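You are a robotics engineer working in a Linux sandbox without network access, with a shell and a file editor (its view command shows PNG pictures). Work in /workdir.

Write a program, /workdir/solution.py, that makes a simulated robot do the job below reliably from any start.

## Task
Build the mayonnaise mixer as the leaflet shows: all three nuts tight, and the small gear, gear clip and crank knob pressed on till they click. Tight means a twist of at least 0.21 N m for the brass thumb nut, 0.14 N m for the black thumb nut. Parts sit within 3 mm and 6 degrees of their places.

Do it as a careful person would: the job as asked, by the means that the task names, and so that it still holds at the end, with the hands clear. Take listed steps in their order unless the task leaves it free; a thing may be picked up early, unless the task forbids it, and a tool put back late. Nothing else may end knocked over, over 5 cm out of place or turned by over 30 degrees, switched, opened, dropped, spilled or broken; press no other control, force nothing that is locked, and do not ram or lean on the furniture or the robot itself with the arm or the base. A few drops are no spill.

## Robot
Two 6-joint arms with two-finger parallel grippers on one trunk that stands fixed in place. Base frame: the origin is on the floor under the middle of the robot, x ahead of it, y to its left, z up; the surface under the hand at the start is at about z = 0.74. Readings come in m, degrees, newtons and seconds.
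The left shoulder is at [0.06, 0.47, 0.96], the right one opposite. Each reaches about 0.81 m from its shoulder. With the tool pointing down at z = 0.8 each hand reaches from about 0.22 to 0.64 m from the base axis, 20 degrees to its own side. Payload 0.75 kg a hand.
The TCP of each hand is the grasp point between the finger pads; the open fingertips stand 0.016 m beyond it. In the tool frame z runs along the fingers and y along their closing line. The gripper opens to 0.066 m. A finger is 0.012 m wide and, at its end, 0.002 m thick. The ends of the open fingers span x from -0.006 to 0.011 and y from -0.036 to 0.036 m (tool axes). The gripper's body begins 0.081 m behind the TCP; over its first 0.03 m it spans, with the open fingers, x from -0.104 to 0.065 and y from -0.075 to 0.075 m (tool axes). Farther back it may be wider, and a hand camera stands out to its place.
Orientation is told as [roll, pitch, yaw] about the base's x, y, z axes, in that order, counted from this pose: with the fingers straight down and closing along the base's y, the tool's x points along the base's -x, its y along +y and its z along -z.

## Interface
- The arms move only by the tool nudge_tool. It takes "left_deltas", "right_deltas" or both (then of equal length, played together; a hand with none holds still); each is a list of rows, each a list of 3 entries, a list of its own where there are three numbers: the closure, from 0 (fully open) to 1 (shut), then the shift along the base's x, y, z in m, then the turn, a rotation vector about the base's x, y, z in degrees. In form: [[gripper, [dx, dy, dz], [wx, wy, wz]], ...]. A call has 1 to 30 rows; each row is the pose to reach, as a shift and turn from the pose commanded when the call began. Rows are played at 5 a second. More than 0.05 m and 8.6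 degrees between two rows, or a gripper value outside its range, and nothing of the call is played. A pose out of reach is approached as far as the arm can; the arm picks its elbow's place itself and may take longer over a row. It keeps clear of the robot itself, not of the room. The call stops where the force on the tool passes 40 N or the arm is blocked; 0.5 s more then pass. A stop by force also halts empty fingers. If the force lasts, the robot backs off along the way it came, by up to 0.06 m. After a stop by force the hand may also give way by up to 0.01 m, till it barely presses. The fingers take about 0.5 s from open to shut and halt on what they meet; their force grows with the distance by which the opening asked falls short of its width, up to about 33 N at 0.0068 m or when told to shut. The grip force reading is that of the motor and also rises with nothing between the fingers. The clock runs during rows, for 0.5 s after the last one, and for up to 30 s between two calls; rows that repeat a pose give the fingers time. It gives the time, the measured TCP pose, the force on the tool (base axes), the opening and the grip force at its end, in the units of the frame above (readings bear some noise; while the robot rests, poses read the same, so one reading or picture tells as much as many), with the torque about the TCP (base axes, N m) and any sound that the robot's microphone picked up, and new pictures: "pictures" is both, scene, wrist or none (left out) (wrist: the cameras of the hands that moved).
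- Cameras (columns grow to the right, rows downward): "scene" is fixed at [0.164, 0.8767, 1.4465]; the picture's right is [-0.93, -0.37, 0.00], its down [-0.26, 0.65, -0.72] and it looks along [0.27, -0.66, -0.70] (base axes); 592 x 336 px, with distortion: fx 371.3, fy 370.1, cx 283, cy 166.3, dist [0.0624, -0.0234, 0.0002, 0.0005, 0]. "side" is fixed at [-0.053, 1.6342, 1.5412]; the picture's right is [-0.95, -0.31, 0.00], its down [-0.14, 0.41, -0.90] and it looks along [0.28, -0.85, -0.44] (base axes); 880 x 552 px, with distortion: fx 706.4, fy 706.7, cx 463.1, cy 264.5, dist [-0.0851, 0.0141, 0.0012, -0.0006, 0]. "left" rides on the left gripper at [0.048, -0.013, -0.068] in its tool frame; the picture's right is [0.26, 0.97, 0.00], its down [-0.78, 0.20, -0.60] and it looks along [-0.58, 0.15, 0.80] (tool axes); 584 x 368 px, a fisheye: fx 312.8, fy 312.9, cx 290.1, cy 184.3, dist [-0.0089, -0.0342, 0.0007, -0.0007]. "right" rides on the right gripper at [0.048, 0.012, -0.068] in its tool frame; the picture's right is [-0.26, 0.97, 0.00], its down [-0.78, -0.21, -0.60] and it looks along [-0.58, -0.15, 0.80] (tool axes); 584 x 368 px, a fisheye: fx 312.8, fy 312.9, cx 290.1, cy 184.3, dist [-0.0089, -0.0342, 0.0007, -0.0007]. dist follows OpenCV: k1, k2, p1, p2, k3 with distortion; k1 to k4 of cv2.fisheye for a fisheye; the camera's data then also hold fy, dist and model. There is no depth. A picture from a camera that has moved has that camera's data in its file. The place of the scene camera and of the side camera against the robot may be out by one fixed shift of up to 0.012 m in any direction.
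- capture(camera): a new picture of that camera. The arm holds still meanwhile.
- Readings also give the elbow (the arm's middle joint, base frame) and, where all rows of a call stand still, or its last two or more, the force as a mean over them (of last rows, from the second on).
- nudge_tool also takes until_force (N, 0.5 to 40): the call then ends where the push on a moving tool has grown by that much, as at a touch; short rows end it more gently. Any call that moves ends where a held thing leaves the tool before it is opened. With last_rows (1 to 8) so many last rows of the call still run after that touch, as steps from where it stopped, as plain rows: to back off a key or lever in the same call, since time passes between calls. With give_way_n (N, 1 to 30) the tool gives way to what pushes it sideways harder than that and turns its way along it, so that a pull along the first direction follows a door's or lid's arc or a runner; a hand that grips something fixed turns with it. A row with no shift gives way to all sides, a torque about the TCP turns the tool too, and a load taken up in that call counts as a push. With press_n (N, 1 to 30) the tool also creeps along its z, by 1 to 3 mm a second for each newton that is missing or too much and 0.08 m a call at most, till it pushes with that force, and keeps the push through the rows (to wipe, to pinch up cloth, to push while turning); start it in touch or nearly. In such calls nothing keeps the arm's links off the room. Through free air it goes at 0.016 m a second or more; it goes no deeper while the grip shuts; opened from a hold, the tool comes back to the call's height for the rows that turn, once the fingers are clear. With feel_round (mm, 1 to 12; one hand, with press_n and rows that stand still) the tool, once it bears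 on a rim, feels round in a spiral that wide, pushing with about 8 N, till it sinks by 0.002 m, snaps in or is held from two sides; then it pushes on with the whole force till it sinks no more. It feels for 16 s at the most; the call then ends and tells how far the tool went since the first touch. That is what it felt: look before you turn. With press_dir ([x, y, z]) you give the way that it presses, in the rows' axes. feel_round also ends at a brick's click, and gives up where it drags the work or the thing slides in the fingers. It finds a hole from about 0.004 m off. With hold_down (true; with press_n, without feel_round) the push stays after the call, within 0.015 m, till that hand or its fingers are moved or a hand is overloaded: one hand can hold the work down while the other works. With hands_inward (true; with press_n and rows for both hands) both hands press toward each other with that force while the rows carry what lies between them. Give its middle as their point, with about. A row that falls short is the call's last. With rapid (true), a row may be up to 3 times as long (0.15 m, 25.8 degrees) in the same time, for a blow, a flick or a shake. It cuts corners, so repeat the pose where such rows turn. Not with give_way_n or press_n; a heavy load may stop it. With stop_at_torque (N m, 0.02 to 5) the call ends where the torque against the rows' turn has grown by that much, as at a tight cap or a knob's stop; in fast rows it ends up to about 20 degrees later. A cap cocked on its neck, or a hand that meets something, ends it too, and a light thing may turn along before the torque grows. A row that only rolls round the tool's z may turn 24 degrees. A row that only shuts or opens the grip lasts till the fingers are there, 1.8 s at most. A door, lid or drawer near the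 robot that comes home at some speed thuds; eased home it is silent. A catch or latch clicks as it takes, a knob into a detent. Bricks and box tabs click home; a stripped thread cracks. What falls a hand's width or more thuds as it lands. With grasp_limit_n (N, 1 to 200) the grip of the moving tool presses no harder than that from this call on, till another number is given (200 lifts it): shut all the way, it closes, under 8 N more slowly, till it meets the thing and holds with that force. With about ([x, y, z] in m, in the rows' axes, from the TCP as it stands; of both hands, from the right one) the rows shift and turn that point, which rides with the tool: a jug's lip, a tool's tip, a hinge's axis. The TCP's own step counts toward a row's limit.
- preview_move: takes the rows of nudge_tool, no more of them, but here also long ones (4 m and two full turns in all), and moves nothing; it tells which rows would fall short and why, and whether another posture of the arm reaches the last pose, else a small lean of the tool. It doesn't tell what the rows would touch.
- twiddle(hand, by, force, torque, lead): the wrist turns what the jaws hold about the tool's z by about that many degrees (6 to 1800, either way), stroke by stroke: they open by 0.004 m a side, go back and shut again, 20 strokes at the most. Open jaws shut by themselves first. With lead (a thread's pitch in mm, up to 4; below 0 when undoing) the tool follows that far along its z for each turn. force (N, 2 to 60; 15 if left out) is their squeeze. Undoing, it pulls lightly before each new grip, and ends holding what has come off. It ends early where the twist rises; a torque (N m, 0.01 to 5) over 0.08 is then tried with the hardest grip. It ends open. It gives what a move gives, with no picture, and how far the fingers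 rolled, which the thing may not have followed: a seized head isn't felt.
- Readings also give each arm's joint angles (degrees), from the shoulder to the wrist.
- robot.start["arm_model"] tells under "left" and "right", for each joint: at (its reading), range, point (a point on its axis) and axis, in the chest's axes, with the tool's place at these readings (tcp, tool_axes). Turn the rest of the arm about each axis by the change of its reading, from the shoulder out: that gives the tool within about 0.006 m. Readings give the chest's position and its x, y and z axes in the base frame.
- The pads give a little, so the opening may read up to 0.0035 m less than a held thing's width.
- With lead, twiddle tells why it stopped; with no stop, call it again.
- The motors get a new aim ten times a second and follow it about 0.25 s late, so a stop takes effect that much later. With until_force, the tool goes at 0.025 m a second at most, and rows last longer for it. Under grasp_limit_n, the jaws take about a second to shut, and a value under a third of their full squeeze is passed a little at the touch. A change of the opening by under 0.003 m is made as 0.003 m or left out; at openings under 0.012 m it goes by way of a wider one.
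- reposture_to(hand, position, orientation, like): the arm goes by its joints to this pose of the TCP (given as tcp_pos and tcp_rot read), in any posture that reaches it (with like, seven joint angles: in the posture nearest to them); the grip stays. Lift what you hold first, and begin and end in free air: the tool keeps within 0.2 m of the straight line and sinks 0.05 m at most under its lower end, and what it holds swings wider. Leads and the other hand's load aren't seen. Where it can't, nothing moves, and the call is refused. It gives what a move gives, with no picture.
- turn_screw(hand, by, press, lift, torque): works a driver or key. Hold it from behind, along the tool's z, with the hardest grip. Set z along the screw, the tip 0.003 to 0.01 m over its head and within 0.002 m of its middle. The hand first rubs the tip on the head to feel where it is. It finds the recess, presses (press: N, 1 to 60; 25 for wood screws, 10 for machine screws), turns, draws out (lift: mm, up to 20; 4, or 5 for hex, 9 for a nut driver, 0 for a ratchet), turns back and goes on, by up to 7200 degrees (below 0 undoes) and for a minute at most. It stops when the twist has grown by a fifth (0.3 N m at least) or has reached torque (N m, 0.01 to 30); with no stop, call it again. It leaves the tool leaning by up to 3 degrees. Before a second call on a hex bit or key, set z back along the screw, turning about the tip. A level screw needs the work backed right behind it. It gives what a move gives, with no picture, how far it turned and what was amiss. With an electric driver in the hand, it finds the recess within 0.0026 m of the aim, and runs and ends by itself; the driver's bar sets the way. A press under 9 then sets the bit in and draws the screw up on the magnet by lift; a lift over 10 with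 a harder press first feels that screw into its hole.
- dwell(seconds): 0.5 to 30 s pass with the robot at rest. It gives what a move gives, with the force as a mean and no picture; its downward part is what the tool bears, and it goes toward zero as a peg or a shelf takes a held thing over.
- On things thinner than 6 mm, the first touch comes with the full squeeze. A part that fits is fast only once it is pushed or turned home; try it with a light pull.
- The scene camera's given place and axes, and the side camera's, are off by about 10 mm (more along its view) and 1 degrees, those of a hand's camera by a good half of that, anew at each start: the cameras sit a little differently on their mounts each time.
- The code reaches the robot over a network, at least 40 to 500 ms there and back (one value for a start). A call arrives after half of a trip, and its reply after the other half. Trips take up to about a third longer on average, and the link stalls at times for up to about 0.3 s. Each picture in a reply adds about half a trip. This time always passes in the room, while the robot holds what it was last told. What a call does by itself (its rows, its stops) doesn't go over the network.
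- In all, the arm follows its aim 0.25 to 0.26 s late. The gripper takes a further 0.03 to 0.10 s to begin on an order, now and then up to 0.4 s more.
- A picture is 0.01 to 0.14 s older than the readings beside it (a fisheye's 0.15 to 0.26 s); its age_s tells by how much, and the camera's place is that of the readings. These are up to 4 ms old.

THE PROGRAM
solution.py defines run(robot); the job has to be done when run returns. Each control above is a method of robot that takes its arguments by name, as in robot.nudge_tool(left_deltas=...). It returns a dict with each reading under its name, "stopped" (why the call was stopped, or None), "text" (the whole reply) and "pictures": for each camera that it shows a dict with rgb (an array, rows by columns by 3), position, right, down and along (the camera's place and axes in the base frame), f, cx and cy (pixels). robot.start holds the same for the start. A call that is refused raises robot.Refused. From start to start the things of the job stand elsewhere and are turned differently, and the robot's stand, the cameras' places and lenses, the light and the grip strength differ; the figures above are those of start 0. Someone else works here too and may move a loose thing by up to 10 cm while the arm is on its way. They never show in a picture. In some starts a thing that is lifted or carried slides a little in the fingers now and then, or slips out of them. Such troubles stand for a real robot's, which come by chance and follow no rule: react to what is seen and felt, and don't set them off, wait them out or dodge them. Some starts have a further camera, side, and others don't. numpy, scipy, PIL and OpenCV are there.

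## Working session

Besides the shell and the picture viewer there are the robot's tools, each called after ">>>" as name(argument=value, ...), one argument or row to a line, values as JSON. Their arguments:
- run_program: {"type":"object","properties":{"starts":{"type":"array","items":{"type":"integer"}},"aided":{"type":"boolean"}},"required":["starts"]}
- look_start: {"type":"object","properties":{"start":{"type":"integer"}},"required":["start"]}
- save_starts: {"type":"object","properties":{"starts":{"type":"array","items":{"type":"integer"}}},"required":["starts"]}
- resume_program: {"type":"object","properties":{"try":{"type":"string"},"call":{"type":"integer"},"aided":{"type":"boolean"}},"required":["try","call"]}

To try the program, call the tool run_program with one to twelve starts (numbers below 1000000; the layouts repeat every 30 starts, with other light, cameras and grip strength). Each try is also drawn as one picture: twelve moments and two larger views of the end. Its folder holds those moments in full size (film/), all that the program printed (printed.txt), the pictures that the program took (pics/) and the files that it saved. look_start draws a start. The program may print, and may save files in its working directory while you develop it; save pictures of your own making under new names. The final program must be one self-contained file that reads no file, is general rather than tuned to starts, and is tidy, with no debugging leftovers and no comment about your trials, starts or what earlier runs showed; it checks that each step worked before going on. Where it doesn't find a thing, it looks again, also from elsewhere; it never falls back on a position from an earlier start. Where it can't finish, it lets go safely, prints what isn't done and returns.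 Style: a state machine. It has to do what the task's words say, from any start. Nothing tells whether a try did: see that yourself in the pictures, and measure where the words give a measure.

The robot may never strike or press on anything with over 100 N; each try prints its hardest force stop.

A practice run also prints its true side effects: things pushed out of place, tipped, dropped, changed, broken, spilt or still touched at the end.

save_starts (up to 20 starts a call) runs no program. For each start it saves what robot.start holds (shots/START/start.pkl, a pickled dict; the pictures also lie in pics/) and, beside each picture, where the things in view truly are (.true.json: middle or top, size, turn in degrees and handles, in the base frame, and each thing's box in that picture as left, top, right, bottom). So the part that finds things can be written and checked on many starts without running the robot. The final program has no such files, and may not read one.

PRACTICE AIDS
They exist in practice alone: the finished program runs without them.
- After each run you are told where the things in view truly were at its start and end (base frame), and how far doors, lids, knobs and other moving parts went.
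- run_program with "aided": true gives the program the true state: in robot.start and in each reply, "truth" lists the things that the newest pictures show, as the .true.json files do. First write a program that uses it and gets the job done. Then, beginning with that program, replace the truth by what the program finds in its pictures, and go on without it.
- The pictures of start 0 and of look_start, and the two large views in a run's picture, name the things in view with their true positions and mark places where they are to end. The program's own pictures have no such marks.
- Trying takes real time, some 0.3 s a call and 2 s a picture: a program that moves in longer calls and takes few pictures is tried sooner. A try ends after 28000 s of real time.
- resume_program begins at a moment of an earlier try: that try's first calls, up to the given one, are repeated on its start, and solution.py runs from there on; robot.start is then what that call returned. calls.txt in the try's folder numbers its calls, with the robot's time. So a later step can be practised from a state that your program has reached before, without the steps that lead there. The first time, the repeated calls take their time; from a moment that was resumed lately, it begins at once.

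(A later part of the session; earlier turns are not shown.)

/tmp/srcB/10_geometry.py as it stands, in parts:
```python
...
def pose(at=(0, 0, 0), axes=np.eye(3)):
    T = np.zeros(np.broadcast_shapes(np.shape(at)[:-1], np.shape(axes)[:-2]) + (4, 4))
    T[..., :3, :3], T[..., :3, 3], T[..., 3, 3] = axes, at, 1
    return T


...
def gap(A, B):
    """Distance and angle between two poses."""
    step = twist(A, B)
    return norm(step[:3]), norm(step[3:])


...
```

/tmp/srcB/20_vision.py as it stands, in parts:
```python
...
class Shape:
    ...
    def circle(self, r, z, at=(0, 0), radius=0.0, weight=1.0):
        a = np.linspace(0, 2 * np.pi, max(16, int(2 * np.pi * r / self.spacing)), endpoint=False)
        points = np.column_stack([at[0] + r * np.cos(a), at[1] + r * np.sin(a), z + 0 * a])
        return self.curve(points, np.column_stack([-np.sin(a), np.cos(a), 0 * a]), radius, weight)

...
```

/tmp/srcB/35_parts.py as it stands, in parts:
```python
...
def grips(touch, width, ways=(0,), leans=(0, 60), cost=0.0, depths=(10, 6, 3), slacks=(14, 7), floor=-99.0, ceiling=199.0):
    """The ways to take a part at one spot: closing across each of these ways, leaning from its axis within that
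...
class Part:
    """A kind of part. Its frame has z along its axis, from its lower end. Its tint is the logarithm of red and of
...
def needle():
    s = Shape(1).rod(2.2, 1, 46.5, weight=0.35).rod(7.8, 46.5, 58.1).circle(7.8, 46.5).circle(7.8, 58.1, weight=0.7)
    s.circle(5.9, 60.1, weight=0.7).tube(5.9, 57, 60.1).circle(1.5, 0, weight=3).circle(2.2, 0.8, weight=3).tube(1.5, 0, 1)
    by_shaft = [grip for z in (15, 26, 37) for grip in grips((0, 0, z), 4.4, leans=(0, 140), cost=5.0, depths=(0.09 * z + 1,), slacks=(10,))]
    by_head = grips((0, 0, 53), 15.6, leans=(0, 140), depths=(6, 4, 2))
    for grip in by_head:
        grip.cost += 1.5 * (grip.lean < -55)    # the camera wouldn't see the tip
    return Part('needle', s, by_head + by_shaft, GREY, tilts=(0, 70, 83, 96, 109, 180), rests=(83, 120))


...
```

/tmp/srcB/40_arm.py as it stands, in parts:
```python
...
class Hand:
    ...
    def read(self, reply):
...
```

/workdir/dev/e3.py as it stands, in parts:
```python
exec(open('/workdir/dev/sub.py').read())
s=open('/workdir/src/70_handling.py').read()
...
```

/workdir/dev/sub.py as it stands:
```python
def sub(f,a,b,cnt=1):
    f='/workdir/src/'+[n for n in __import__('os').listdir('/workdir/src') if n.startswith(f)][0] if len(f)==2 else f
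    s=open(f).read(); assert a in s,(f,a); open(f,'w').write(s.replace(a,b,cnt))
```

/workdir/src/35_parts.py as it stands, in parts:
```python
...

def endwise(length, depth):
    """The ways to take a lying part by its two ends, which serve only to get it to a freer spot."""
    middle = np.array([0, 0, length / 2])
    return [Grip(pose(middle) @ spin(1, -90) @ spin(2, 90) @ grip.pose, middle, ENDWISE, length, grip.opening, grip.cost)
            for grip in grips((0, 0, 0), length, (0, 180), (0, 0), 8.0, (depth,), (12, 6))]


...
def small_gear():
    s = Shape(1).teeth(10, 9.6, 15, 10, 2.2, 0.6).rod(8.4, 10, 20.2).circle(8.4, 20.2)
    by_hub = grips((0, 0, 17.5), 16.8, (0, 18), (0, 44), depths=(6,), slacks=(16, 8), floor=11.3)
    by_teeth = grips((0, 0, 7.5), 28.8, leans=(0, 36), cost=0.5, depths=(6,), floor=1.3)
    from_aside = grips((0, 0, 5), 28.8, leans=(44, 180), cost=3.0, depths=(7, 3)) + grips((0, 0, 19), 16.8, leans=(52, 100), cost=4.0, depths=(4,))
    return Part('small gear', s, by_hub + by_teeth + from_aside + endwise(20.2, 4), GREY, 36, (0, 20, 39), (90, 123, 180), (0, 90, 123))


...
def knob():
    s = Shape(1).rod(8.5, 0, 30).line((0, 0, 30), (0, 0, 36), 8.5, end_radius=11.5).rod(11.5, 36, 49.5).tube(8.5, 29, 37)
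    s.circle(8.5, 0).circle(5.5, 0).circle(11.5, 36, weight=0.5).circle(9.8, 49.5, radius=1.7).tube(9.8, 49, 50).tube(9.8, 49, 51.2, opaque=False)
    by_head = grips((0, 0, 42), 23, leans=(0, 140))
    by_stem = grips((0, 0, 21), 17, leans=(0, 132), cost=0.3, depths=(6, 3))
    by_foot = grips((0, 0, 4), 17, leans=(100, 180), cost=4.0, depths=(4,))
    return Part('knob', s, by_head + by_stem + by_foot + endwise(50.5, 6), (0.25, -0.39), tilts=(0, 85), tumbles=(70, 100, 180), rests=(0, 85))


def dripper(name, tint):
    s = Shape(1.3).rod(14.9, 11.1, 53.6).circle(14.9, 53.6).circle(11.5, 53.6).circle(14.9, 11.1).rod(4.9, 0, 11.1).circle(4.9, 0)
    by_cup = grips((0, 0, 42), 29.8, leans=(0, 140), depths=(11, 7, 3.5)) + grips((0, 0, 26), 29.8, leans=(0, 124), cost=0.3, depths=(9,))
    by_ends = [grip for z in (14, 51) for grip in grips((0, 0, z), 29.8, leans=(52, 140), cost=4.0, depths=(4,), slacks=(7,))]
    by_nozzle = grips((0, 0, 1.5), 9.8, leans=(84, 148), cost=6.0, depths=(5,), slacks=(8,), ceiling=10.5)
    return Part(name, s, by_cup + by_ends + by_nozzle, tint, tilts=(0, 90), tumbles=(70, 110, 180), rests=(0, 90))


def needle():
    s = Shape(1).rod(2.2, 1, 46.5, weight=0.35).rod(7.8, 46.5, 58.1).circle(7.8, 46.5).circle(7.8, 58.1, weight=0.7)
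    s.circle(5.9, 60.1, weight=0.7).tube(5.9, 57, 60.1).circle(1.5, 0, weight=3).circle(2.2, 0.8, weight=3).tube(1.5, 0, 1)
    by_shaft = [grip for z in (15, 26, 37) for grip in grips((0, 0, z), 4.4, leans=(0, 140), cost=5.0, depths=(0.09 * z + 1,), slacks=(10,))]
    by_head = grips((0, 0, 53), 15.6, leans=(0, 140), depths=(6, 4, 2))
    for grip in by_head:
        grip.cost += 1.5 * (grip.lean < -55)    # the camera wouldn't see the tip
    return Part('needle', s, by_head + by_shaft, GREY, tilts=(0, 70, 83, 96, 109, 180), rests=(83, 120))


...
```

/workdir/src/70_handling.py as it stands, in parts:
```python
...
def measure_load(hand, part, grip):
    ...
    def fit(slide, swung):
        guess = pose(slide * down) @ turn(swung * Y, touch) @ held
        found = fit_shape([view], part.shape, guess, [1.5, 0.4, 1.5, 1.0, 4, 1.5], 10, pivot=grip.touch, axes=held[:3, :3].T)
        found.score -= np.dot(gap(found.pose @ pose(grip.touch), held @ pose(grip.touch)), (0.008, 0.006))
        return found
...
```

```bash
cd /workdir; export OMP_NUM_THREADS=1 OPENBLAS_NUM_THREADS=1; diff /tmp/h_a.txt /tmp/h_b.txt | grep '^[<>]   ' | cut -c1-170 | head -90
```

```text
<    026_start68 133 True lean -20 [ 0.  0. 70.] prior [ -2.9   1.3 -13.5] -3.3 fit [-1.2  0.3 -8.4] -1.1 true tilt 9
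>    026_start68 133 True lean -20 [ 0.  0. 70.] prior [ -2.9   1.3 -13.5] -3.3 fit [ -2.9   1.3 -13.5] -3.3 true tilt 9
>    026_start68 283 False lean -28 [-16.5 -38.    5. ] prior [-0.6 -0.6 -7.9] -9.8 fit [ 6.1 -0.3  5.9] 4.8 true tilt 10
>    026_start68 297 False lean -28 [-16.5 -38.    5. ] prior [ 2.3 -0.9 -1.6] -8.1 fit [ 8.1 -1.7  5. ] -0.3 true tilt 13
>    026_start68 308 False lean -28 [-16.5 -38.    5. ] prior [ 5.4 -1.8  0.4] -7.9 fit [ 5.4 -1.8  0.4] -7.9 true tilt 12
>    026_start68 322 False lean -28 [-16.5 -38.    5. ] prior [ 2.5 -1.6 -3.4] -11.8 fit [ 2.5 -1.6 -3.4] -11.8 true tilt 14
<    021_start57 325 True lean -20 [ 0.   0.  10.5] prior [-1.2 10.9  2. ] 0.3 fit [-1.9 11.3  2.4] 0.0 true tilt 56
<    024_start59 154 False lean 28 [ 0.   0.  10.5] prior [ 0.2  0.3 -0.7] 0.4 fit [-0.1  0.2 -0.9] 8.2 true tilt 1
<    024_start67 349 True lean -20 [ 0.   0.  10.5] prior [-1.3 -4.8  3.2] 0.2 fit [-2.1 -5.   3.5] -0.3 true tilt 24
>    021_start57 325 True lean -20 [ 0.   0.  10.5] prior [-1.2 10.9  2. ] 0.3 fit [-2.1 11.2  2.7] -0.3 true tilt 56
>    024_start59 154 False lean 28 [ 0.   0.  10.5] prior [ 0.2  0.3 -0.7] 0.4 fit [-0.2  0.2 -0.8] 8.3 true tilt 1
>    024_start67 349 True lean -20 [ 0.   0.  10.5] prior [-1.3 -4.8  3.2] 0.2 fit [-2.  -5.   3.3] -0.1 true tilt 24
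>    024_start87 319 True lean -10 [ 0.   0.  17.5] prior [-0.4 -0.7  0.3] 1.4 fit [-0.7 -0.5  2. ] 5.1 true tilt 0
<    021_start57 437 True lean -10 [0.  0.  7.5] prior [ 5.4 -0.4 -2.7] 0.3 fit [ 3.7  0.2 -2.7] 0.3 true tilt 0
>    021_start57 437 True lean -10 [0.  0.  7.5] prior [ 5.4 -0.4 -2.7] 0.3 fit [ 3.7  0.2 -2.8] 0.3 true tilt 0
<    024_start63 364 True lean -28 [0.  0.  7.5] prior [ 5.8 -2.  -1. ] 0.9 fit [ 4.9 -1.9 -1.1] 0.7 true tilt 0
<    024_start67 499 True lean -44 [0.  0.  7.5] prior [ 4.5  3.4 -1.1] 0.7 fit [ 3.1  3.6 -1.6] -0.3 true tilt 1
>    024_start63 364 True lean -28 [0.  0.  7.5] prior [ 5.8 -2.  -1. ] 0.9 fit [ 4.9 -1.9 -1. ] 0.7 true tilt 0
>    024_start67 499 True lean -44 [0.  0.  7.5] prior [ 4.5  3.4 -1.1] 0.7 fit [ 3.1  3.6 -1.7] -0.3 true tilt 1
<    021_start49 841 True lean 84 [ 0.  0. 21.] prior [-1.6  5.7  0.2] 1.7 fit [-1.6  5.9 -0.1] -0.9 true tilt 85
<    021_start49 844 False lean 84 [ 0.  0. 21.] prior [10.7 10.7 -0.9] -0.2 fit [10.7 10.6 -0.9] -0.2 true tilt 85
<    021_start49 859 True lean -52 [ 0.  0. 42.] prior [ -9.9 -10.8  -3.2] 1.0 fit [ -8.7 -10.5  -6.2] 0.9 true tilt 84
<    021_start49 861 False lean -52 [ 0.  0. 42.] prior [ 4.7 12.6 -5.1] -0.5 fit [ 4.7 12.5 -5.5] -0.3 true tilt 1
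<    021_start57 610 True lean -20 [ 0.  0. 42.] prior [ 5.1 -5.9  2.2] -0.4 fit [ 4.3 -5.7  1.2] 0.7 true tilt 1
>    021_start49 841 True lean 84 [ 0.  0. 21.] prior [-1.6  5.7  0.2] 1.7 fit [-1.6  5.9 -0.1] -0.8 true tilt 85
>    021_start49 844 False lean 84 [ 0.  0. 21.] prior [10.7 10.7 -0.9] -0.1 fit [10.7 10.6 -0.9] -0.3 true tilt 85
>    021_start49 859 True lean -52 [ 0.  0. 42.] prior [ -9.9 -10.8  -3.2] 1.0 fit [ -8.7 -10.5  -6.2] 1.0 true tilt 84
>    021_start49 861 False lean -52 [ 0.  0. 42.] prior [ 4.7 12.6 -5.1] -0.4 fit [ 4.6 12.5 -5.5] -0.3 true tilt 1
>    021_start57 610 True lean -20 [ 0.  0. 42.] prior [ 5.1 -5.9  2.2] -0.4 fit [ 4.3 -5.7  1.1] 0.7 true tilt 1
<    024_start61 726 False lean -44 [ 0.  0. 42.] prior [-10.   10.3   7.7] -3.4 fit [-10.1  10.2   8.3] -3.0 true tilt 4
<    024_start62 643 False lean 52 [ 0.  0. 42.] prior [  4.9 -13.4   9.5] 0.2 fit [  4.9 -13.4  10. ] 0.3 true tilt 0
<    024_start63 595 False lean 76 [ 0.  0. 42.] prior [-1.  -1.5  3.7] 0.2 fit [-1.3 -1.4  4.2] 0.5 true tilt 0
<    024_start67 663 False lean -76 [ 0.  0. 21.] prior [ 0.1 -1.4  1.1] -4.7 fit [-2.2 -0.5  3.8] -5.5 true tilt 85
<    024_start54 596 True lean 68 [ 0.  0. 42.] prior [2.8 5.9 1.7] -0.4 fit [3.1 5.5 0.6] 0.1 true tilt 90
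<    024_start61 755 True lean -36 [ 0.  0. 42.] prior [ -5.  -32.6   4.5] 0.7 fit [ -5.5 -32.2   4.8] 1.1 true tilt 0
<    024_start61 757 False lean -36 [ 0.  0. 42.] prior [ 4.4  4.2 -3. ] -0.8 fit [ 4.2  4.2 -2.7] -0.0 true tilt 1
>    024_start61 726 False lean -44 [ 0.  0. 42.] prior [-10.   10.3   7.7] -3.3 fit [-10.1  10.2   8.3] -3.0 true tilt 4
>    024_start62 643 False lean 52 [ 0.  0. 42.] prior [  4.9 -13.4   9.6] 0.2 fit [  4.8 -13.4  10.1] 0.3 true tilt 0
>    024_start63 595 False lean 76 [ 0.  0. 42.] prior [-1.1 -1.5  3.8] 0.3 fit [-1.8 -1.7  5.1] 2.0 true tilt 0
>    024_start54 596 True lean 68 [ 0.  0. 42.] prior [2.8 5.9 1.7] -0.4 fit [3.2 5.5 0.5] -0.1 true tilt 90
>    024_start61 755 True lean -36 [ 0.  0. 42.] prior [ -5.  -32.6   4.5] 0.7 fit [ -5.5 -32.2   4.7] 1.1 true tilt 0
>    024_start61 757 False lean -36 [ 0.  0. 42.] prior [ 4.4  4.2 -3. ] -0.8 fit [ 4.3  4.2 -2.7] -0.1 true tilt 1
<    024_start62 670 False lean -36 [ 0.  0. 42.] prior [ 0.3  8.5 -0.8] 0.2 fit [ 0.5  8.4 -0.8] 0.4 true tilt 0
<    024_start63 620 True lean 60 [ 0.  0. 42.] prior [-0.3 -6.   1.4] 0.2 fit [ 0.3 -5.5 -0.6] 0.1 true tilt 90
>    024_start62 670 False lean -36 [ 0.  0. 42.] prior [ 0.4  8.5 -0.8] 0.2 fit [ 0.5  8.4 -0.9] 0.5 true tilt 0
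>    024_start63 620 True lean 60 [ 0.  0. 42.] prior [-0.3 -6.   1.4] 0.2 fit [ 0.2 -5.5 -0.6] 0.1 true tilt 90
<    024_start62 686 True lean -44 [ 0.  0. 42.] prior [ 2.7 11.6 -1.1] 0.6 fit [ 2.6 12.2 -1.8] 0.8 true tilt 0
<    024_start62 688 False lean -44 [ 0.  0. 42.] prior [ 2.2 10.3 -2.4] -0.6 fit [ 2.3 10.3 -2.3] 0.3 true tilt 1
>    024_start62 686 True lean -44 [ 0.  0. 42.] prior [ 2.7 11.6 -1.1] 0.6 fit [ 2.6 12.2 -1.9] 0.9 true tilt 0
>    024_start62 688 False lean -44 [ 0.  0. 42.] prior [ 2.1 10.3 -2.5] -0.6 fit [ 2.3 10.3 -2.3] 0.3 true tilt 1
<    024_start85 666 True lean 28 [ 0.  0. 42.] prior [-2.5  1.7 -1.8] 2.0 fit [-3.2  2.2 -2.5] -0.3 true tilt 1
>    024_start85 666 True lean 28 [ 0.  0. 42.] prior [-2.5  1.7 -1.8] 2.0 fit [-3.5  1.8 -2.3] -0.5 true tilt 1
<    024_start54 678 True lean 60 [ 0.  0. 53.] prior [-2.8  3.3  2.2] -0.9 fit [-3.9  3.   1.1] 0.6 true tilt 84
<    024_start59 766 False lean -84 [ 0.  0. 37.] prior [1.8 1.6 2.8] 1.1 fit [1.5 1.4 4.4] -0.3 true tilt 107
<    024_start60 871 True lean -84 [ 0.  0. 26.] prior [-0.2 -1.3 -2.3] 1.7 fit [-1.1 -1.2  1. ] 5.0 true tilt 83
<    024_start60 873 False lean -84 [ 0.  0. 26.] prior [ 1.1 -1.4  1.3] 4.8 fit [ 0.  -0.8  0.2] -7.9 true tilt 86
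<    024_start61 806 True lean 84 [ 0.  0. 26.] prior [20.3 25.9  0.5] -0.0 fit [20.  25.9  1.3] 0.2 true tilt 83
<    024_start61 808 False lean 84 [ 0.  0. 26.] prior [ 5.7 33.7  0.1] -0.5 fit [ 5.6 34.3  1.7] -0.8 true tilt 84
<    024_start61 821 True lean -60 [ 0.  0. 53.] prior [ -6.5 -33.3   0.3] -1.2 fit [ -5.4 -33.2  -0.6] -0.7 true tilt 84
<    024_start61 823 False lean -60 [ 0.  0. 53.] prior [ 4.3 -0.4 -6.3] -0.3 fit [ 3.9 -0.2 -5.6] -0.7 true tilt 1
<    024_start61 851 True lean 84 [ 0.  0. 26.] prior [-10.7 -19.    4.9] 0.5 fit [-11.3 -19.    1.4] -0.3 true tilt 83
<    024_start61 853 False lean 84 [ 0.  0. 26.] prior [ 11.9 -26.   -0.1] -0.2 fit [ 11.8 -25.8   0.4] -0.4 true tilt 83
<    024_start61 870 True lean -44 [ 0.  0. 53.] prior [-10.9  24.6  -6.8] -1.4 fit [-10.6  25.6  -6.1] -0.9 true tilt 84
<    024_start61 872 False lean -44 [ 0.  0. 53.] prior [ 0.5  6.1 -0.5] -0.8 fit [ 0.5  6.  -0.7] -1.2 true tilt 2
<    024_start62 716 True lean 84 [ 0.  0. 53.] prior [-11.8  13.1  -5. ] -1.6 fit [-12.3  13.4  -6.2] 1.1 true tilt 84
<    024_start62 719 False lean 84 [ 0.  0. 53.] prior [-0.9 -4.4 -6. ] 1.3 fit [-0.8 -5.5 -5. ] 1.5 true tilt 2
<    024_start62 742 True lean -52 [ 0.  0. 53.] prior [17.2 -2.7 10.8] -0.8 fit [18.  -2.3  9.9] -0.3 true tilt 80
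<    024_start62 744 False lean -52 [ 0.  0. 53.] prior [ 1.4 10.7 -1.9] 0.5 fit [ 1.5 10.9 -2. ] 0.3 true tilt 0
<    024_start63 662 True lean -52 [ 0.  0. 53.] prior [ 4.2 -4.3  3.3] -0.9 fit [ 5.  -4.1  2.5] 0.2 true tilt 83
<    024_start63 687 False lean 100 [ 0.  0. 53.] prior [ 1.2  5.6 -0.1] 1.3 fit [0.8 6.  0.3] 2.5 true tilt 85
<    024_start63 701 True lean -52 [ 0.  0. 53.] prior [-2.1 -4.9  0.2] -0.1 fit [-1.  -5.2 -0.9] 0.8 true tilt 83
<    024_start85 685 True lean 84 [ 0.  0. 53.] prior [-3.5 -1.3  0.7] -0.8 fit [-4.9 -0.1  0.8] -1.0 true tilt 83
<    026_start68 996 True lean -68 [ 0.  0. 53.] prior [ 1.  -2.1 -1.8] -1.6 fit [ 2.7 -2.3 -3.5] -0.9 true tilt 99
>    024_start54 678 True lean 60 [ 0.  0. 53.] prior [-2.8  3.3  2.2] -0.9 fit [-4.   3.1  1.3] 0.6 true tilt 84
>    024_start59 741 True lean -76 [ 0.  0. 53.] prior [-1.4 -1.3 -3.4] 2.2 fit [ 0.1 -1.7 -4.3] -0.4 true tilt 83
>    024_start59 766 False lean -84 [ 0.  0. 37.] prior [1.9 1.6 2.7] 1.7 fit [1.1 1.7 7.2] -2.1 true tilt 107
>    024_start60 871 True lean -84 [ 0.  0. 26.] prior [-0.2 -1.3 -2.3] 1.7 fit [-2.  -1.2 -0.9] -8.5 true tilt 83
>    024_start60 873 False lean -84 [ 0.  0. 26.] prior [ 0.2 -1.4 -0.6] -8.9 fit [ 0.6 -1.2 -1.9] -13.1 true tilt 86
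>    024_start61 806 True lean 84 [ 0.  0. 26.] prior [20.3 25.9  0.5] -0.0 fit [19.9 26.6  3.5] -0.2 true tilt 83
>    024_start61 808 False lean 84 [ 0.  0. 26.] prior [ 5.5 34.4  2.3] -0.9 fit [ 5.5 34.4  2.4] -1.0 true tilt 84
>    024_start61 821 True lean -60 [ 0.  0. 53.] prior [ -6.5 -33.3   0.3] -1.2 fit [ -5.4 -33.2  -0.7] -0.6 true tilt 84
>    024_start61 823 False lean -60 [ 0.  0. 53.] prior [ 4.4 -0.4 -6.5] -0.2 fit [ 3.9 -0.2 -5.6] -0.8 true tilt 1
>    024_start61 851 True lean 84 [ 0.  0. 26.] prior [-10.7 -19.    4.9] 0.5 fit [-11.3 -19.    1.2] -0.2 true tilt 83
>    024_start61 853 False lean 84 [ 0.  0. 26.] prior [ 11.9 -26.   -0.2] -0.1 fit [ 11.8 -25.9   0.1] -0.0 true tilt 83
>    024_start61 870 True lean -44 [ 0.  0. 53.] prior [-10.9  24.6  -6.8] -1.4 fit [-10.7  25.6  -6.1] -0.9 true tilt 84
>    024_start61 872 False lean -44 [ 0.  0. 53.] prior [ 0.5  6.2 -0.4] -0.8 fit [ 0.5  6.  -0.6] -1.1 true tilt 2
>    024_start62 716 True lean 84 [ 0.  0. 53.] prior [-11.8  13.1  -5. ] -1.6 fit [-12.5  13.9  -4.2] -1.6 true tilt 84
>    024_start62 719 False lean 84 [ 0.  0. 53.] prior [-1.2 -4.  -3.9] -1.2 fit [-0.9 -3.7 -4.6] -1.8 true tilt 2
>    024_start62 742 True lean -52 [ 0.  0. 53.] prior [17.2 -2.7 10.8] -0.8 fit [18.  -2.3  9.8] -0.1 true tilt 80
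>    024_start62 744 False lean -52 [ 0.  0. 53.] prior [ 1.5 10.7 -2. ] 0.6 fit [ 1.4 10.9 -2. ] 0.3 true tilt 0
```

```bash
cd /workdir; export OMP_NUM_THREADS=1 OPENBLAS_NUM_THREADS=1; for w in 6 9; do rm -rf /tmp/src$w; cp -r src /tmp/src$w; sed -i "s/circle(1.5, 0, weight=3).circle(2.2, 0.8, weight=3)/circle(1.5, 0, weight=$w).circle(2.2, 0.8, weight=$w)/" /tmp/src$w/35_parts.py; (SRC=/tmp/src$w python3 dev/held_test.py needle > /tmp/h_$w.txt &) ; done; sleep 45; for w in 6 9; do echo == $w; grep -v "start6[123]" /tmp/h_$w.txt | cut -c1-170; done; grep -A40 "^lemon" /tmp/h_a.txt | grep -v "start6[123]" | cut -c1-170
```

```text
== 6
   024_start54 678 True lean 60 [ 0.  0. 53.] prior [-2.8  3.3  2.2] -0.9 fit [-4.   3.1  1.1] 0.7 true tilt 84
   024_start59 741 True lean -76 [ 0.  0. 53.] prior [-1.4 -1.3 -3.4] 2.2 fit [ 0.1 -1.7 -4.3] -0.4 true tilt 83
   024_start59 766 False lean -84 [ 0.  0. 37.] prior [2.1 1.3 0.8] 0.7 fit [1.  1.8 7.6] -1.6 true tilt 107
   024_start60 871 True lean -84 [ 0.  0. 26.] prior [-0.2 -1.3 -2.3] 1.7 fit [-2.  -1.2 -1.1] -9.1 true tilt 83
   024_start60 873 False lean -84 [ 0.  0. 26.] prior [ 0.3 -1.4 -0.8] -9.4 fit [ 0.6 -1.2 -1.8] -9.4 true tilt 86
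   024_start85 685 True lean 84 [ 0.  0. 53.] prior [-3.5 -1.3  0.7] -0.8 fit [-5.  -0.1  0.9] -1.1 true tilt 83
   026_start68 996 True lean -68 [ 0.  0. 53.] prior [ 1.  -2.1 -1.8] -1.6 fit [ 2.8 -2.4 -3.7] -0.7 true tilt 99
needle 112 first prior rms [4.7 7.4 2.5 1.9] first fit [4.8 7.5 2.3 1.8] all fit mean [ 0.1  0.3 -0.3  0.1] sd [3.7 6.8 2.1 1.8]
== 9
   024_start54 678 True lean 60 [ 0.  0. 53.] prior [-2.8  3.3  2.2] -0.9 fit [-3.2  3.1  2.6] -2.7 true tilt 84
   024_start59 741 True lean -76 [ 0.  0. 53.] prior [-1.4 -1.3 -3.4] 2.2 fit [ 0.1 -1.7 -4.3] -0.4 true tilt 83
   024_start59 766 False lean -84 [ 0.  0. 37.] prior [2.1 1.3 0.9] 1.2 fit [1.4 1.4 5.3] 1.2 true tilt 107
   024_start60 873 False lean -84 [ 0.  0. 26.] prior [ 1.4 -1.5 -0.7] 2.6 fit [-0.1 -0.7  0.7] -8.1 true tilt 86
   024_start85 685 True lean 84 [ 0.  0. 53.] prior [-3.5 -1.3  0.7] -0.8 fit [-5.  -0.1  0.9] -1.1 true tilt 83
   026_start68 996 True lean -68 [ 0.  0. 53.] prior [ 1.  -2.1 -1.8] -1.6 fit [ 2.8 -2.4 -3.7] -0.7 true tilt 99
needle 112 first prior rms [4.7 7.4 2.5 1.9] first fit [4.7 7.5 2.4 1.4] all fit mean [ 0.2  0.3 -0.3  0.2] sd [3.7 6.8 2.  1.6]
lemon dripper 56 first prior rms [2.4 5.5 2.3 0.7] first fit [2.3 5.6 2.2 0.9] all fit mean [-0.3  1.3  0.4  0.2] sd [1.7 3.9 1.6 0.8]
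   024_start54 678 True lean 60 [ 0.  0. 53.] prior [-2.8  3.3  2.2] -0.9 fit [-3.9  3.   1.1] 0.6 true tilt 84
   024_start59 766 False lean -84 [ 0.  0. 37.] prior [1.8 1.6 2.8] 1.1 fit [1.5 1.4 4.4] -0.3 true tilt 107
   024_start60 871 True lean -84 [ 0.  0. 26.] prior [-0.2 -1.3 -2.3] 1.7 fit [-1.1 -1.2  1. ] 5.0 true tilt 83
   024_start60 873 False lean -84 [ 0.  0. 26.] prior [ 1.1 -1.4  1.3] 4.8 fit [ 0.  -0.8  0.2] -7.9 true tilt 86
   024_start85 685 True lean 84 [ 0.  0. 53.] prior [-3.5 -1.3  0.7] -0.8 fit [-4.9 -0.1  0.8] -1.0 true tilt 83
   026_start68 996 True lean -68 [ 0.  0. 53.] prior [ 1.  -2.1 -1.8] -1.6 fit [ 2.7 -2.3 -3.5] -0.9 true tilt 99
needle 112 first prior rms [4.7 7.4 2.5 1.9] first fit [4.8 7.4 2.2 1.5] all fit mean [ 0.1  0.3 -0.2  0.3] sd [3.7 6.8 1.9 1.6]
```

```bash
cd /workdir; export OMP_NUM_THREADS=1 OPENBLAS_NUM_THREADS=1; cat > /tmp/e2.py <<'EOF'
exec(open('/workdir/dev/sub.py').read())
sub('35','circle(1.5, 0, weight=3).circle(2.2, 0.8, weight=3)','circle(1.5, 0, weight=9).circle(2.2, 0.8, weight=9)')
sub('70','''found.score -= np.dot(gap(found.pose @ pose(grip.touch), held @ pose(grip.touch)), (0.008, 0.006))''','''found.score -= 0.008 * sum(gap(found.pose @ pose(grip.touch), held @ pose(grip.touch)))''')
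sub('35','''def endwise(length, depth):''','''def ill_seen(found, low, high, cost):
    """The grips, with a further cost for those leans at which the hand's camera hardly shows how the part is held."""
    for grip in found:
        grip.cost += cost * (low < grip.lean < high)
    return found


def endwise(length, depth):''')
sub('35','''    by_head = grips((0, 0, 53), 15.6, leans=(0, 140), depths=(6, 4, 2))
    for grip in by_head:
        grip.cost += 1.5 * (grip.lean < -55)    # the camera wouldn't see the tip
''','''    by_head = ill_seen(grips((0, 0, 53), 15.6, leans=(0, 140), depths=(6, 4, 2)), -180, -55, 1.5)
''')
sub('35','''    return Part('knob', s, by_head + by_stem + by_foot + endwise(50.5, 6), (0.25, -0.39), tilts=(0, 85), tumbles=(70, 100, 180), rests=(0, 85))''',
'''    return Part('knob', s, ill_seen(by_head + by_stem, 15, 55, 2.5) + by_foot + endwise(50.5, 6), (0.25, -0.39),
                tilts=(0, 85), tumbles=(70, 100, 180), rests=(0, 85))''')
sub('35','''    return Part(name, s, by_cup + by_ends + by_nozzle, tint,''','''    return Part(name, s, ill_seen(by_cup, 15, 55, 2.5) + by_ends + by_nozzle, tint,''')
sub('35','''grips((0, 0, 19), 16.8, leans=(52, 100), cost=4.0, depths=(4,))''','''grips((0, 0, 19), 16.8, leans=(52, 100), cost=7.0, depths=(4,))''')
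EOF
python3 /tmp/e2.py; grep -n "def gap" -A5 src/10_geometry.py; (ONLY="small gear,clip,black nut,needle,brass nut" nohup python3 dev/see_test.py search b runs/035_* > /tmp/search_b.txt 2>&1 &); cat dev/drop_test.py | head -70
```

```text
103:def gap(A, B):
104-    """Distance and angle between two poses."""
105-    step = twist(A, B)
106-    return norm(step[:3]), norm(step[3:])
107-
108-
"""drop_test.py N out runs... : the planner with each part dropped at random on its way"""
import io
_src=open('/workdir/dev/plan_test.py').read(); exec(_src[:_src.index("if __name__")])
def clone(job):
    b=io.BytesIO(); _P(b).dump(job); b.seek(0); return _U(b).load()
TILTS={'brass nut':(0,0,180,180,149,90),'black nut':(0,0,180,180,149,90),'small gear':(0,0,123,123,180,90),'middle gear':(0,),'clip':(0,90,90,180),
       'large gear':(0,),'knob':(85,),'oil dripper':(90,),'lemon dripper':(90,),'needle':(83,),'beater':(0,90,102),'collar':(0,),'jar':(0,)}
def gap_to(sc,th,T):
    skin=apply(T,th.part.shape.skin); oth=[p for p in sc.hiders(th)+sc.clutter if p[0] is not BASE]
    base=[(BASE,shift(z=-0.0)@sc.base.pose)]
    return min(distances(np.vstack([skin,apply(T,th.part.core)]),oth+base,10).min(), distances(np.vstack([apply(S,s.skin) for s,S in sc.hiders(th)]),[(th.part.shape,T)],10).min())
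def settle_at(sc,th,R,xy):
    T=pose((*xy,0))@R; skin=apply(T,th.part.shape.skin); m=apply(T,th.part.middle)
    g=ground_at(np.array([*m[:2],20.0]),sc.shapes())
    T=shift(z=g+0.01-skin[:,2].min())@T; skin=apply(T,th.part.shape.skin)
    if (skin[:,2]-ground_at(skin)).min()<-0.01 or gap_to(sc,th,T)<0.2: return None
    if norm(m[:2]-sc.base.pose[:2,3])<58 and th.part.name not in('jar',): return None
    return T
def dropped(sc,th,rng):
    for _ in range(200):
        share=rng.choice([0,rng.uniform(0,0.95),rng.uniform(0,0.95)]); xy=(th.middle+share*(th.place[:3,3]-th.middle))[:2]+rng.normal(0,12+30*(share>0),2)
        tilt=rng.choice(TILTS[th.part.name]); R=spin(2,rng.uniform(0,360))@spin(1,tilt)@spin(2,th.part.period/2 if tilt else 0)@pose(-th.part.middle)
        T=settle_at(sc,th,R,xy)
        if T is None or xy[0]<-200: continue
        if 45<tilt<135 and rng.random()<0.6:
            way=unit(np.cross(T[:3,2],Z))[:2]
            for k in range(1,int(rng.uniform(10,60))):
                T2=settle_at(sc,th,R,xy+2*k*way)
                if T2 is None or abs(T2[2,3]-T[2,3])>1 and T2[2,3]>T[2,3] or (xy+2*k*way)[0]<-200: break
                T=T2
        return T
def attempt(job,k,T):
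    j=clone(job); th=j.scene.things[k]; th.pose=T; th.fell=True
    s,_=play(j,lambda j,name: th.done); return s
if __name__=='__main__':
  out=sys.argv[2]; os.makedirs(out,exist_ok=True)
  for run in sys.argv[3:]:
    rng=np.random.default_rng(int(run.split('start')[1])); job=load(run); t0=time.time(); n=0
    for k in range(1,len(job.scene.things)):
        play(job,lambda j,name: j.step is j.scene.things[k] and name=='look_at_part' and j.thing is j.step)
        th=job.scene.things[k]
        if th.done or th.part.name=='deck': continue
        with open(f'{out}/{run[-2:]}_{k}.job','wb') as f: _P(f).dump(job)
        cases=[]
        for _ in range(int(sys.argv[1])):
            T=dropped(job.scene,th,rng)
            if T is None: continue
            s=attempt(job,k,T); n+=1; cases.append((T,s))
            print('FAIL' if 'FAIL' in s else 'ok  ',run[-2:],k,len(cases)-1,th.part.name,apply(T,th.part.middle).round(),round(angle(T[:3,2],Z)),round(heading(T[:3,2])),f'gap {gap_to(job.scene,th,T):.1f}',s[:110],flush=True)
        pickle.dump(cases,open(f'{out}/{run[-2:]}_{k}.cases','wb'))
    print(run[-2:],n,f'{time.time()-t0:.0f}s',flush=True)
```

```bash
cd /workdir; sed -n 20,113p src/10_geometry.py; ls v/ | head -30; cat dev/drop_redo.py; cat dev/drop_sum.py
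```

```text
def norm(v):
    return float(np.linalg.norm(v))


def angle(a, b):
    return np.degrees(np.arccos(np.clip((unit(a) * unit(b)).sum(-1), -1, 1)))


def wrap(degrees, period=360.0):
    return (degrees + period / 2) % period - period / 2


def heading(v):
    return np.degrees(np.arctan2(v[..., 1], v[..., 0]))


def pose(at=(0, 0, 0), axes=np.eye(3)):
    T = np.zeros(np.broadcast_shapes(np.shape(at)[:-1], np.shape(axes)[:-2]) + (4, 4))
    T[..., :3, :3], T[..., :3, 3], T[..., 3, 3] = axes, at, 1
    return T


def shift(x=0.0, y=0.0, z=0.0):
    return pose(np.stack(np.broadcast_arrays(x, y, z), -1))


def spin(axis, degrees):
    """Turns about the axis of that number."""
    a = np.radians(degrees)
    T = np.zeros(np.shape(a) + (4, 4))
    i, j = (axis + 1) % 3, (axis + 2) % 3
    T[..., 3, 3] = T[..., axis, axis] = 1
    T[..., i, i] = T[..., j, j] = np.cos(a)
    T[..., j, i], T[..., i, j] = np.sin(a), -np.sin(a)
    return T


def turn(vector, about=(0, 0, 0)):
    """The turn by a rotation vector about a point."""
    R = cv2.Rodrigues(np.radians(np.asarray(vector, float)))[0]
    return pose(about - R @ np.asarray(about, float), R)


def turn_of(T):
    return Rotation.from_matrix(T[..., :3, :3]).as_rotvec(degrees=True)


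def inv(T):
    back = np.swapaxes(T[..., :3, :3], -1, -2)
    return pose(-(back @ T[..., :3, 3:])[..., 0], back)


def apply(T, points):
    points = np.asarray(points, float)
    if T.ndim > 2 and points.ndim > 1:
        return points @ np.swapaxes(T[..., :3, :3], -1, -2) + T[..., None, :3, 3]
    return points @ T[:3, :3].T + T[:3, 3] if T.ndim == 2 else T[..., :3, :3] @ points + T[..., :3, 3]


def swing(a, b, about=(0, 0, 0)):
    """The shortest turn that takes direction a to direction b."""
    axis = np.cross(a, b)
    if norm(axis) < 1e-9:
        axis = np.cross(a, X if abs(unit(a)[0]) < 0.9 else Y)
    return turn(unit(axis) * angle(a, b), about)


def levelled(T):
    """The pose as seen from above."""
    return shift(*T[:2, 3]) @ spin(2, heading(T[:3, 0]))


def blend(A, B, share):
    return pose(A[:3, 3] + share * (B[:3, 3] - A[:3, 3]), (turn(share * turn_of(B @ inv(A))) @ A)[:3, :3])


def twist(A, B):
    """The shift and turn that lead from pose B to pose A."""
    return np.concatenate([A[..., :3, 3] - B[..., :3, 3], turn_of(A @ inv(B))], -1)


def gap(A, B):
    """Distance and angle between two poses."""
    step = twist(A, B)
    return norm(step[:3]), norm(step[3:])


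def grid(*values):
    """Every combination of the values, as one array for each."""
    return [a.ravel() for a in np.meshgrid(*values, indexing='ij')]


49.png
55.png
a.png
dropA.txt
dropB.txt
drops
fitstats.pkl
oplanA.txt
oplanB.txt
ov0.png
ov1.png
ov2.png
planA.txt
planB.txt
redoA.txt
redoB.txt
runsA
runsB
s0_left.png
s0_right.png
s0_scene.png
s0_side.png
see
"""drop_redo.py files... : the failed cases again"""
_s=open('/workdir/dev/drop_test.py').read(); exec(_s[:_s.index("if __name__=='__main__':\n  out")])
import re
ALL=os.environ.get('ALL'); ONLY=os.environ.get('ONLY','')
for f in sys.argv[1:]:
    for l in open(f):
        m=re.match(r'(ok  |FAIL) (\d+) (\d+) (\d+) (.*?) \[(.*?)\] (\d+) (-?\d+) gap (\S+)',l)
        if not m or ONLY not in m[5]: continue
        if m[1]!='FAIL' and not ALL: print(l,end=''); continue
        job=restore(f'v/drops/{m[2]}_{m[3]}.job'); T=pickle.load(open(f'v/drops/{m[2]}_{m[3]}.cases','rb'))[int(m[4])][0]
        t0=time.time(); s=attempt(job,int(m[3]),T)
        print('FAIL' if 'FAIL' in s or s.count('>')>5 else 'ok  ',l[5:m.end()],f'{time.time()-t0:.0f}s',s[:130],'NEW',flush=True)
import sys,re,collections
C=collections.defaultdict(lambda:[0,0,0])
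for f in sys.argv[1:]:
    for l in open(f):
        m=re.match(r'(ok  |FAIL) (\d+) (\d+) (\d+) (.*?) \[(.*?)\] (\d+) (-?\d+) gap (\S+)',l)
        if not m: continue
        name=m[5].replace('oil ','').replace('lemon ','').replace('brass ','').replace('black ','')
        c=C[name,int(m[7])]; c[0]+=1; c[1]+=m[1]=='FAIL'; c[2]+=m[1]=='FAIL' and float(m[9])>=9.9
for k in sorted(C): print(k,'n',C[k][0],'fail',C[k][1],'of them free',C[k][2])
print(sum(c[1] for c in C.values()),'/',sum(c[0] for c in C.values()))
```

```bash
cd /workdir; cat dev/plan_test.py
```

```text
"""plan_test.py runs... : plans every step offline from runs/X/job.pkl (survey poses, set on the ground)"""
exec(open('/workdir/dev/lib.py').read())
VERBOSE=False
Scene.use=lambda s,h: setattr(s,'hand',h)
def grasp(hand,part,grip,T,*a): global GR; GR=f'{hand.name[0]}{grip.lean}'; return T
def drag(hand,point,step): return step
work_fingers=back_off=lambda *a,**k: None
def load(run):
    job=restore(f'runs/{run}/job.pkl'); scene=job.scene; job.pulls=0; job.inspected=True
    for th in scene.things[1:]:
        th.stopovers=th.searches=th.doubts=0
        if th.pose is None: print('MISSING',th.part.name); th.pose=th.place; th.placed=th.done=True
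        elif above_ground(th.part,th.pose,scene.shapes())<0: th.pose=shift(z=-above_ground(th.part,th.pose,scene.shapes()))@th.pose
    return job
def play(job,until=None):
    scene=job.scene; state=job.choose_part; s=''; worst=0
    for k in range(200):
        t1=time.time(); name=state.__name__; th=job.thing
        if name=='finish' or until and until(job,name): break
        try:
            if name=='look_at_part': state=job.plan_move
            elif name=='find_base':
                s+=f' PULL:{GR}{scene.slid[:2].astype(int)}'; scene.move_tray(pose(0.9*scene.slid)); scene.mixer_lost=False; state=job.choose_part
            elif name=='take_part':
                s+=f' {th.part.name.replace(" ","")[:6]}:{scene.hand.name[0]}{job.grip.lean}'+f'S{job.grip.touch[2]:.0f}'*(job.grip.width<3.5); th.pose=job.goal; state=job.choose_part
                if job.stopover: th.stopovers+=th is job.step; s+=f'>({angle(th.pose[:3,2],Z):.0f})'+'!'*(th is not job.step)
                else:
                    th.placed=th.done=True; s+=f'@{heading(th.pose[:3,0]):.0f}'*(th.part.name=='large gear')
            else: state=state()
        except Trouble as e:
            s+=f' FAIL({e} {(th.missed_at[-1] if th.pose is None else th.middle).astype(int)})'; state=job.choose_part
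            if th is job.step: th.pose=th.place; th.placed=th.done=True
        worst=max(worst,time.time()-t1)
    return s,worst
if __name__=='__main__':
  for run in sys.argv[1:]:
    t0=time.time(); s,worst=play(load(run))
    print(run[-2:],f'{time.time()-t0:.0f}s/{worst:.0f}s',s,flush=True)
```

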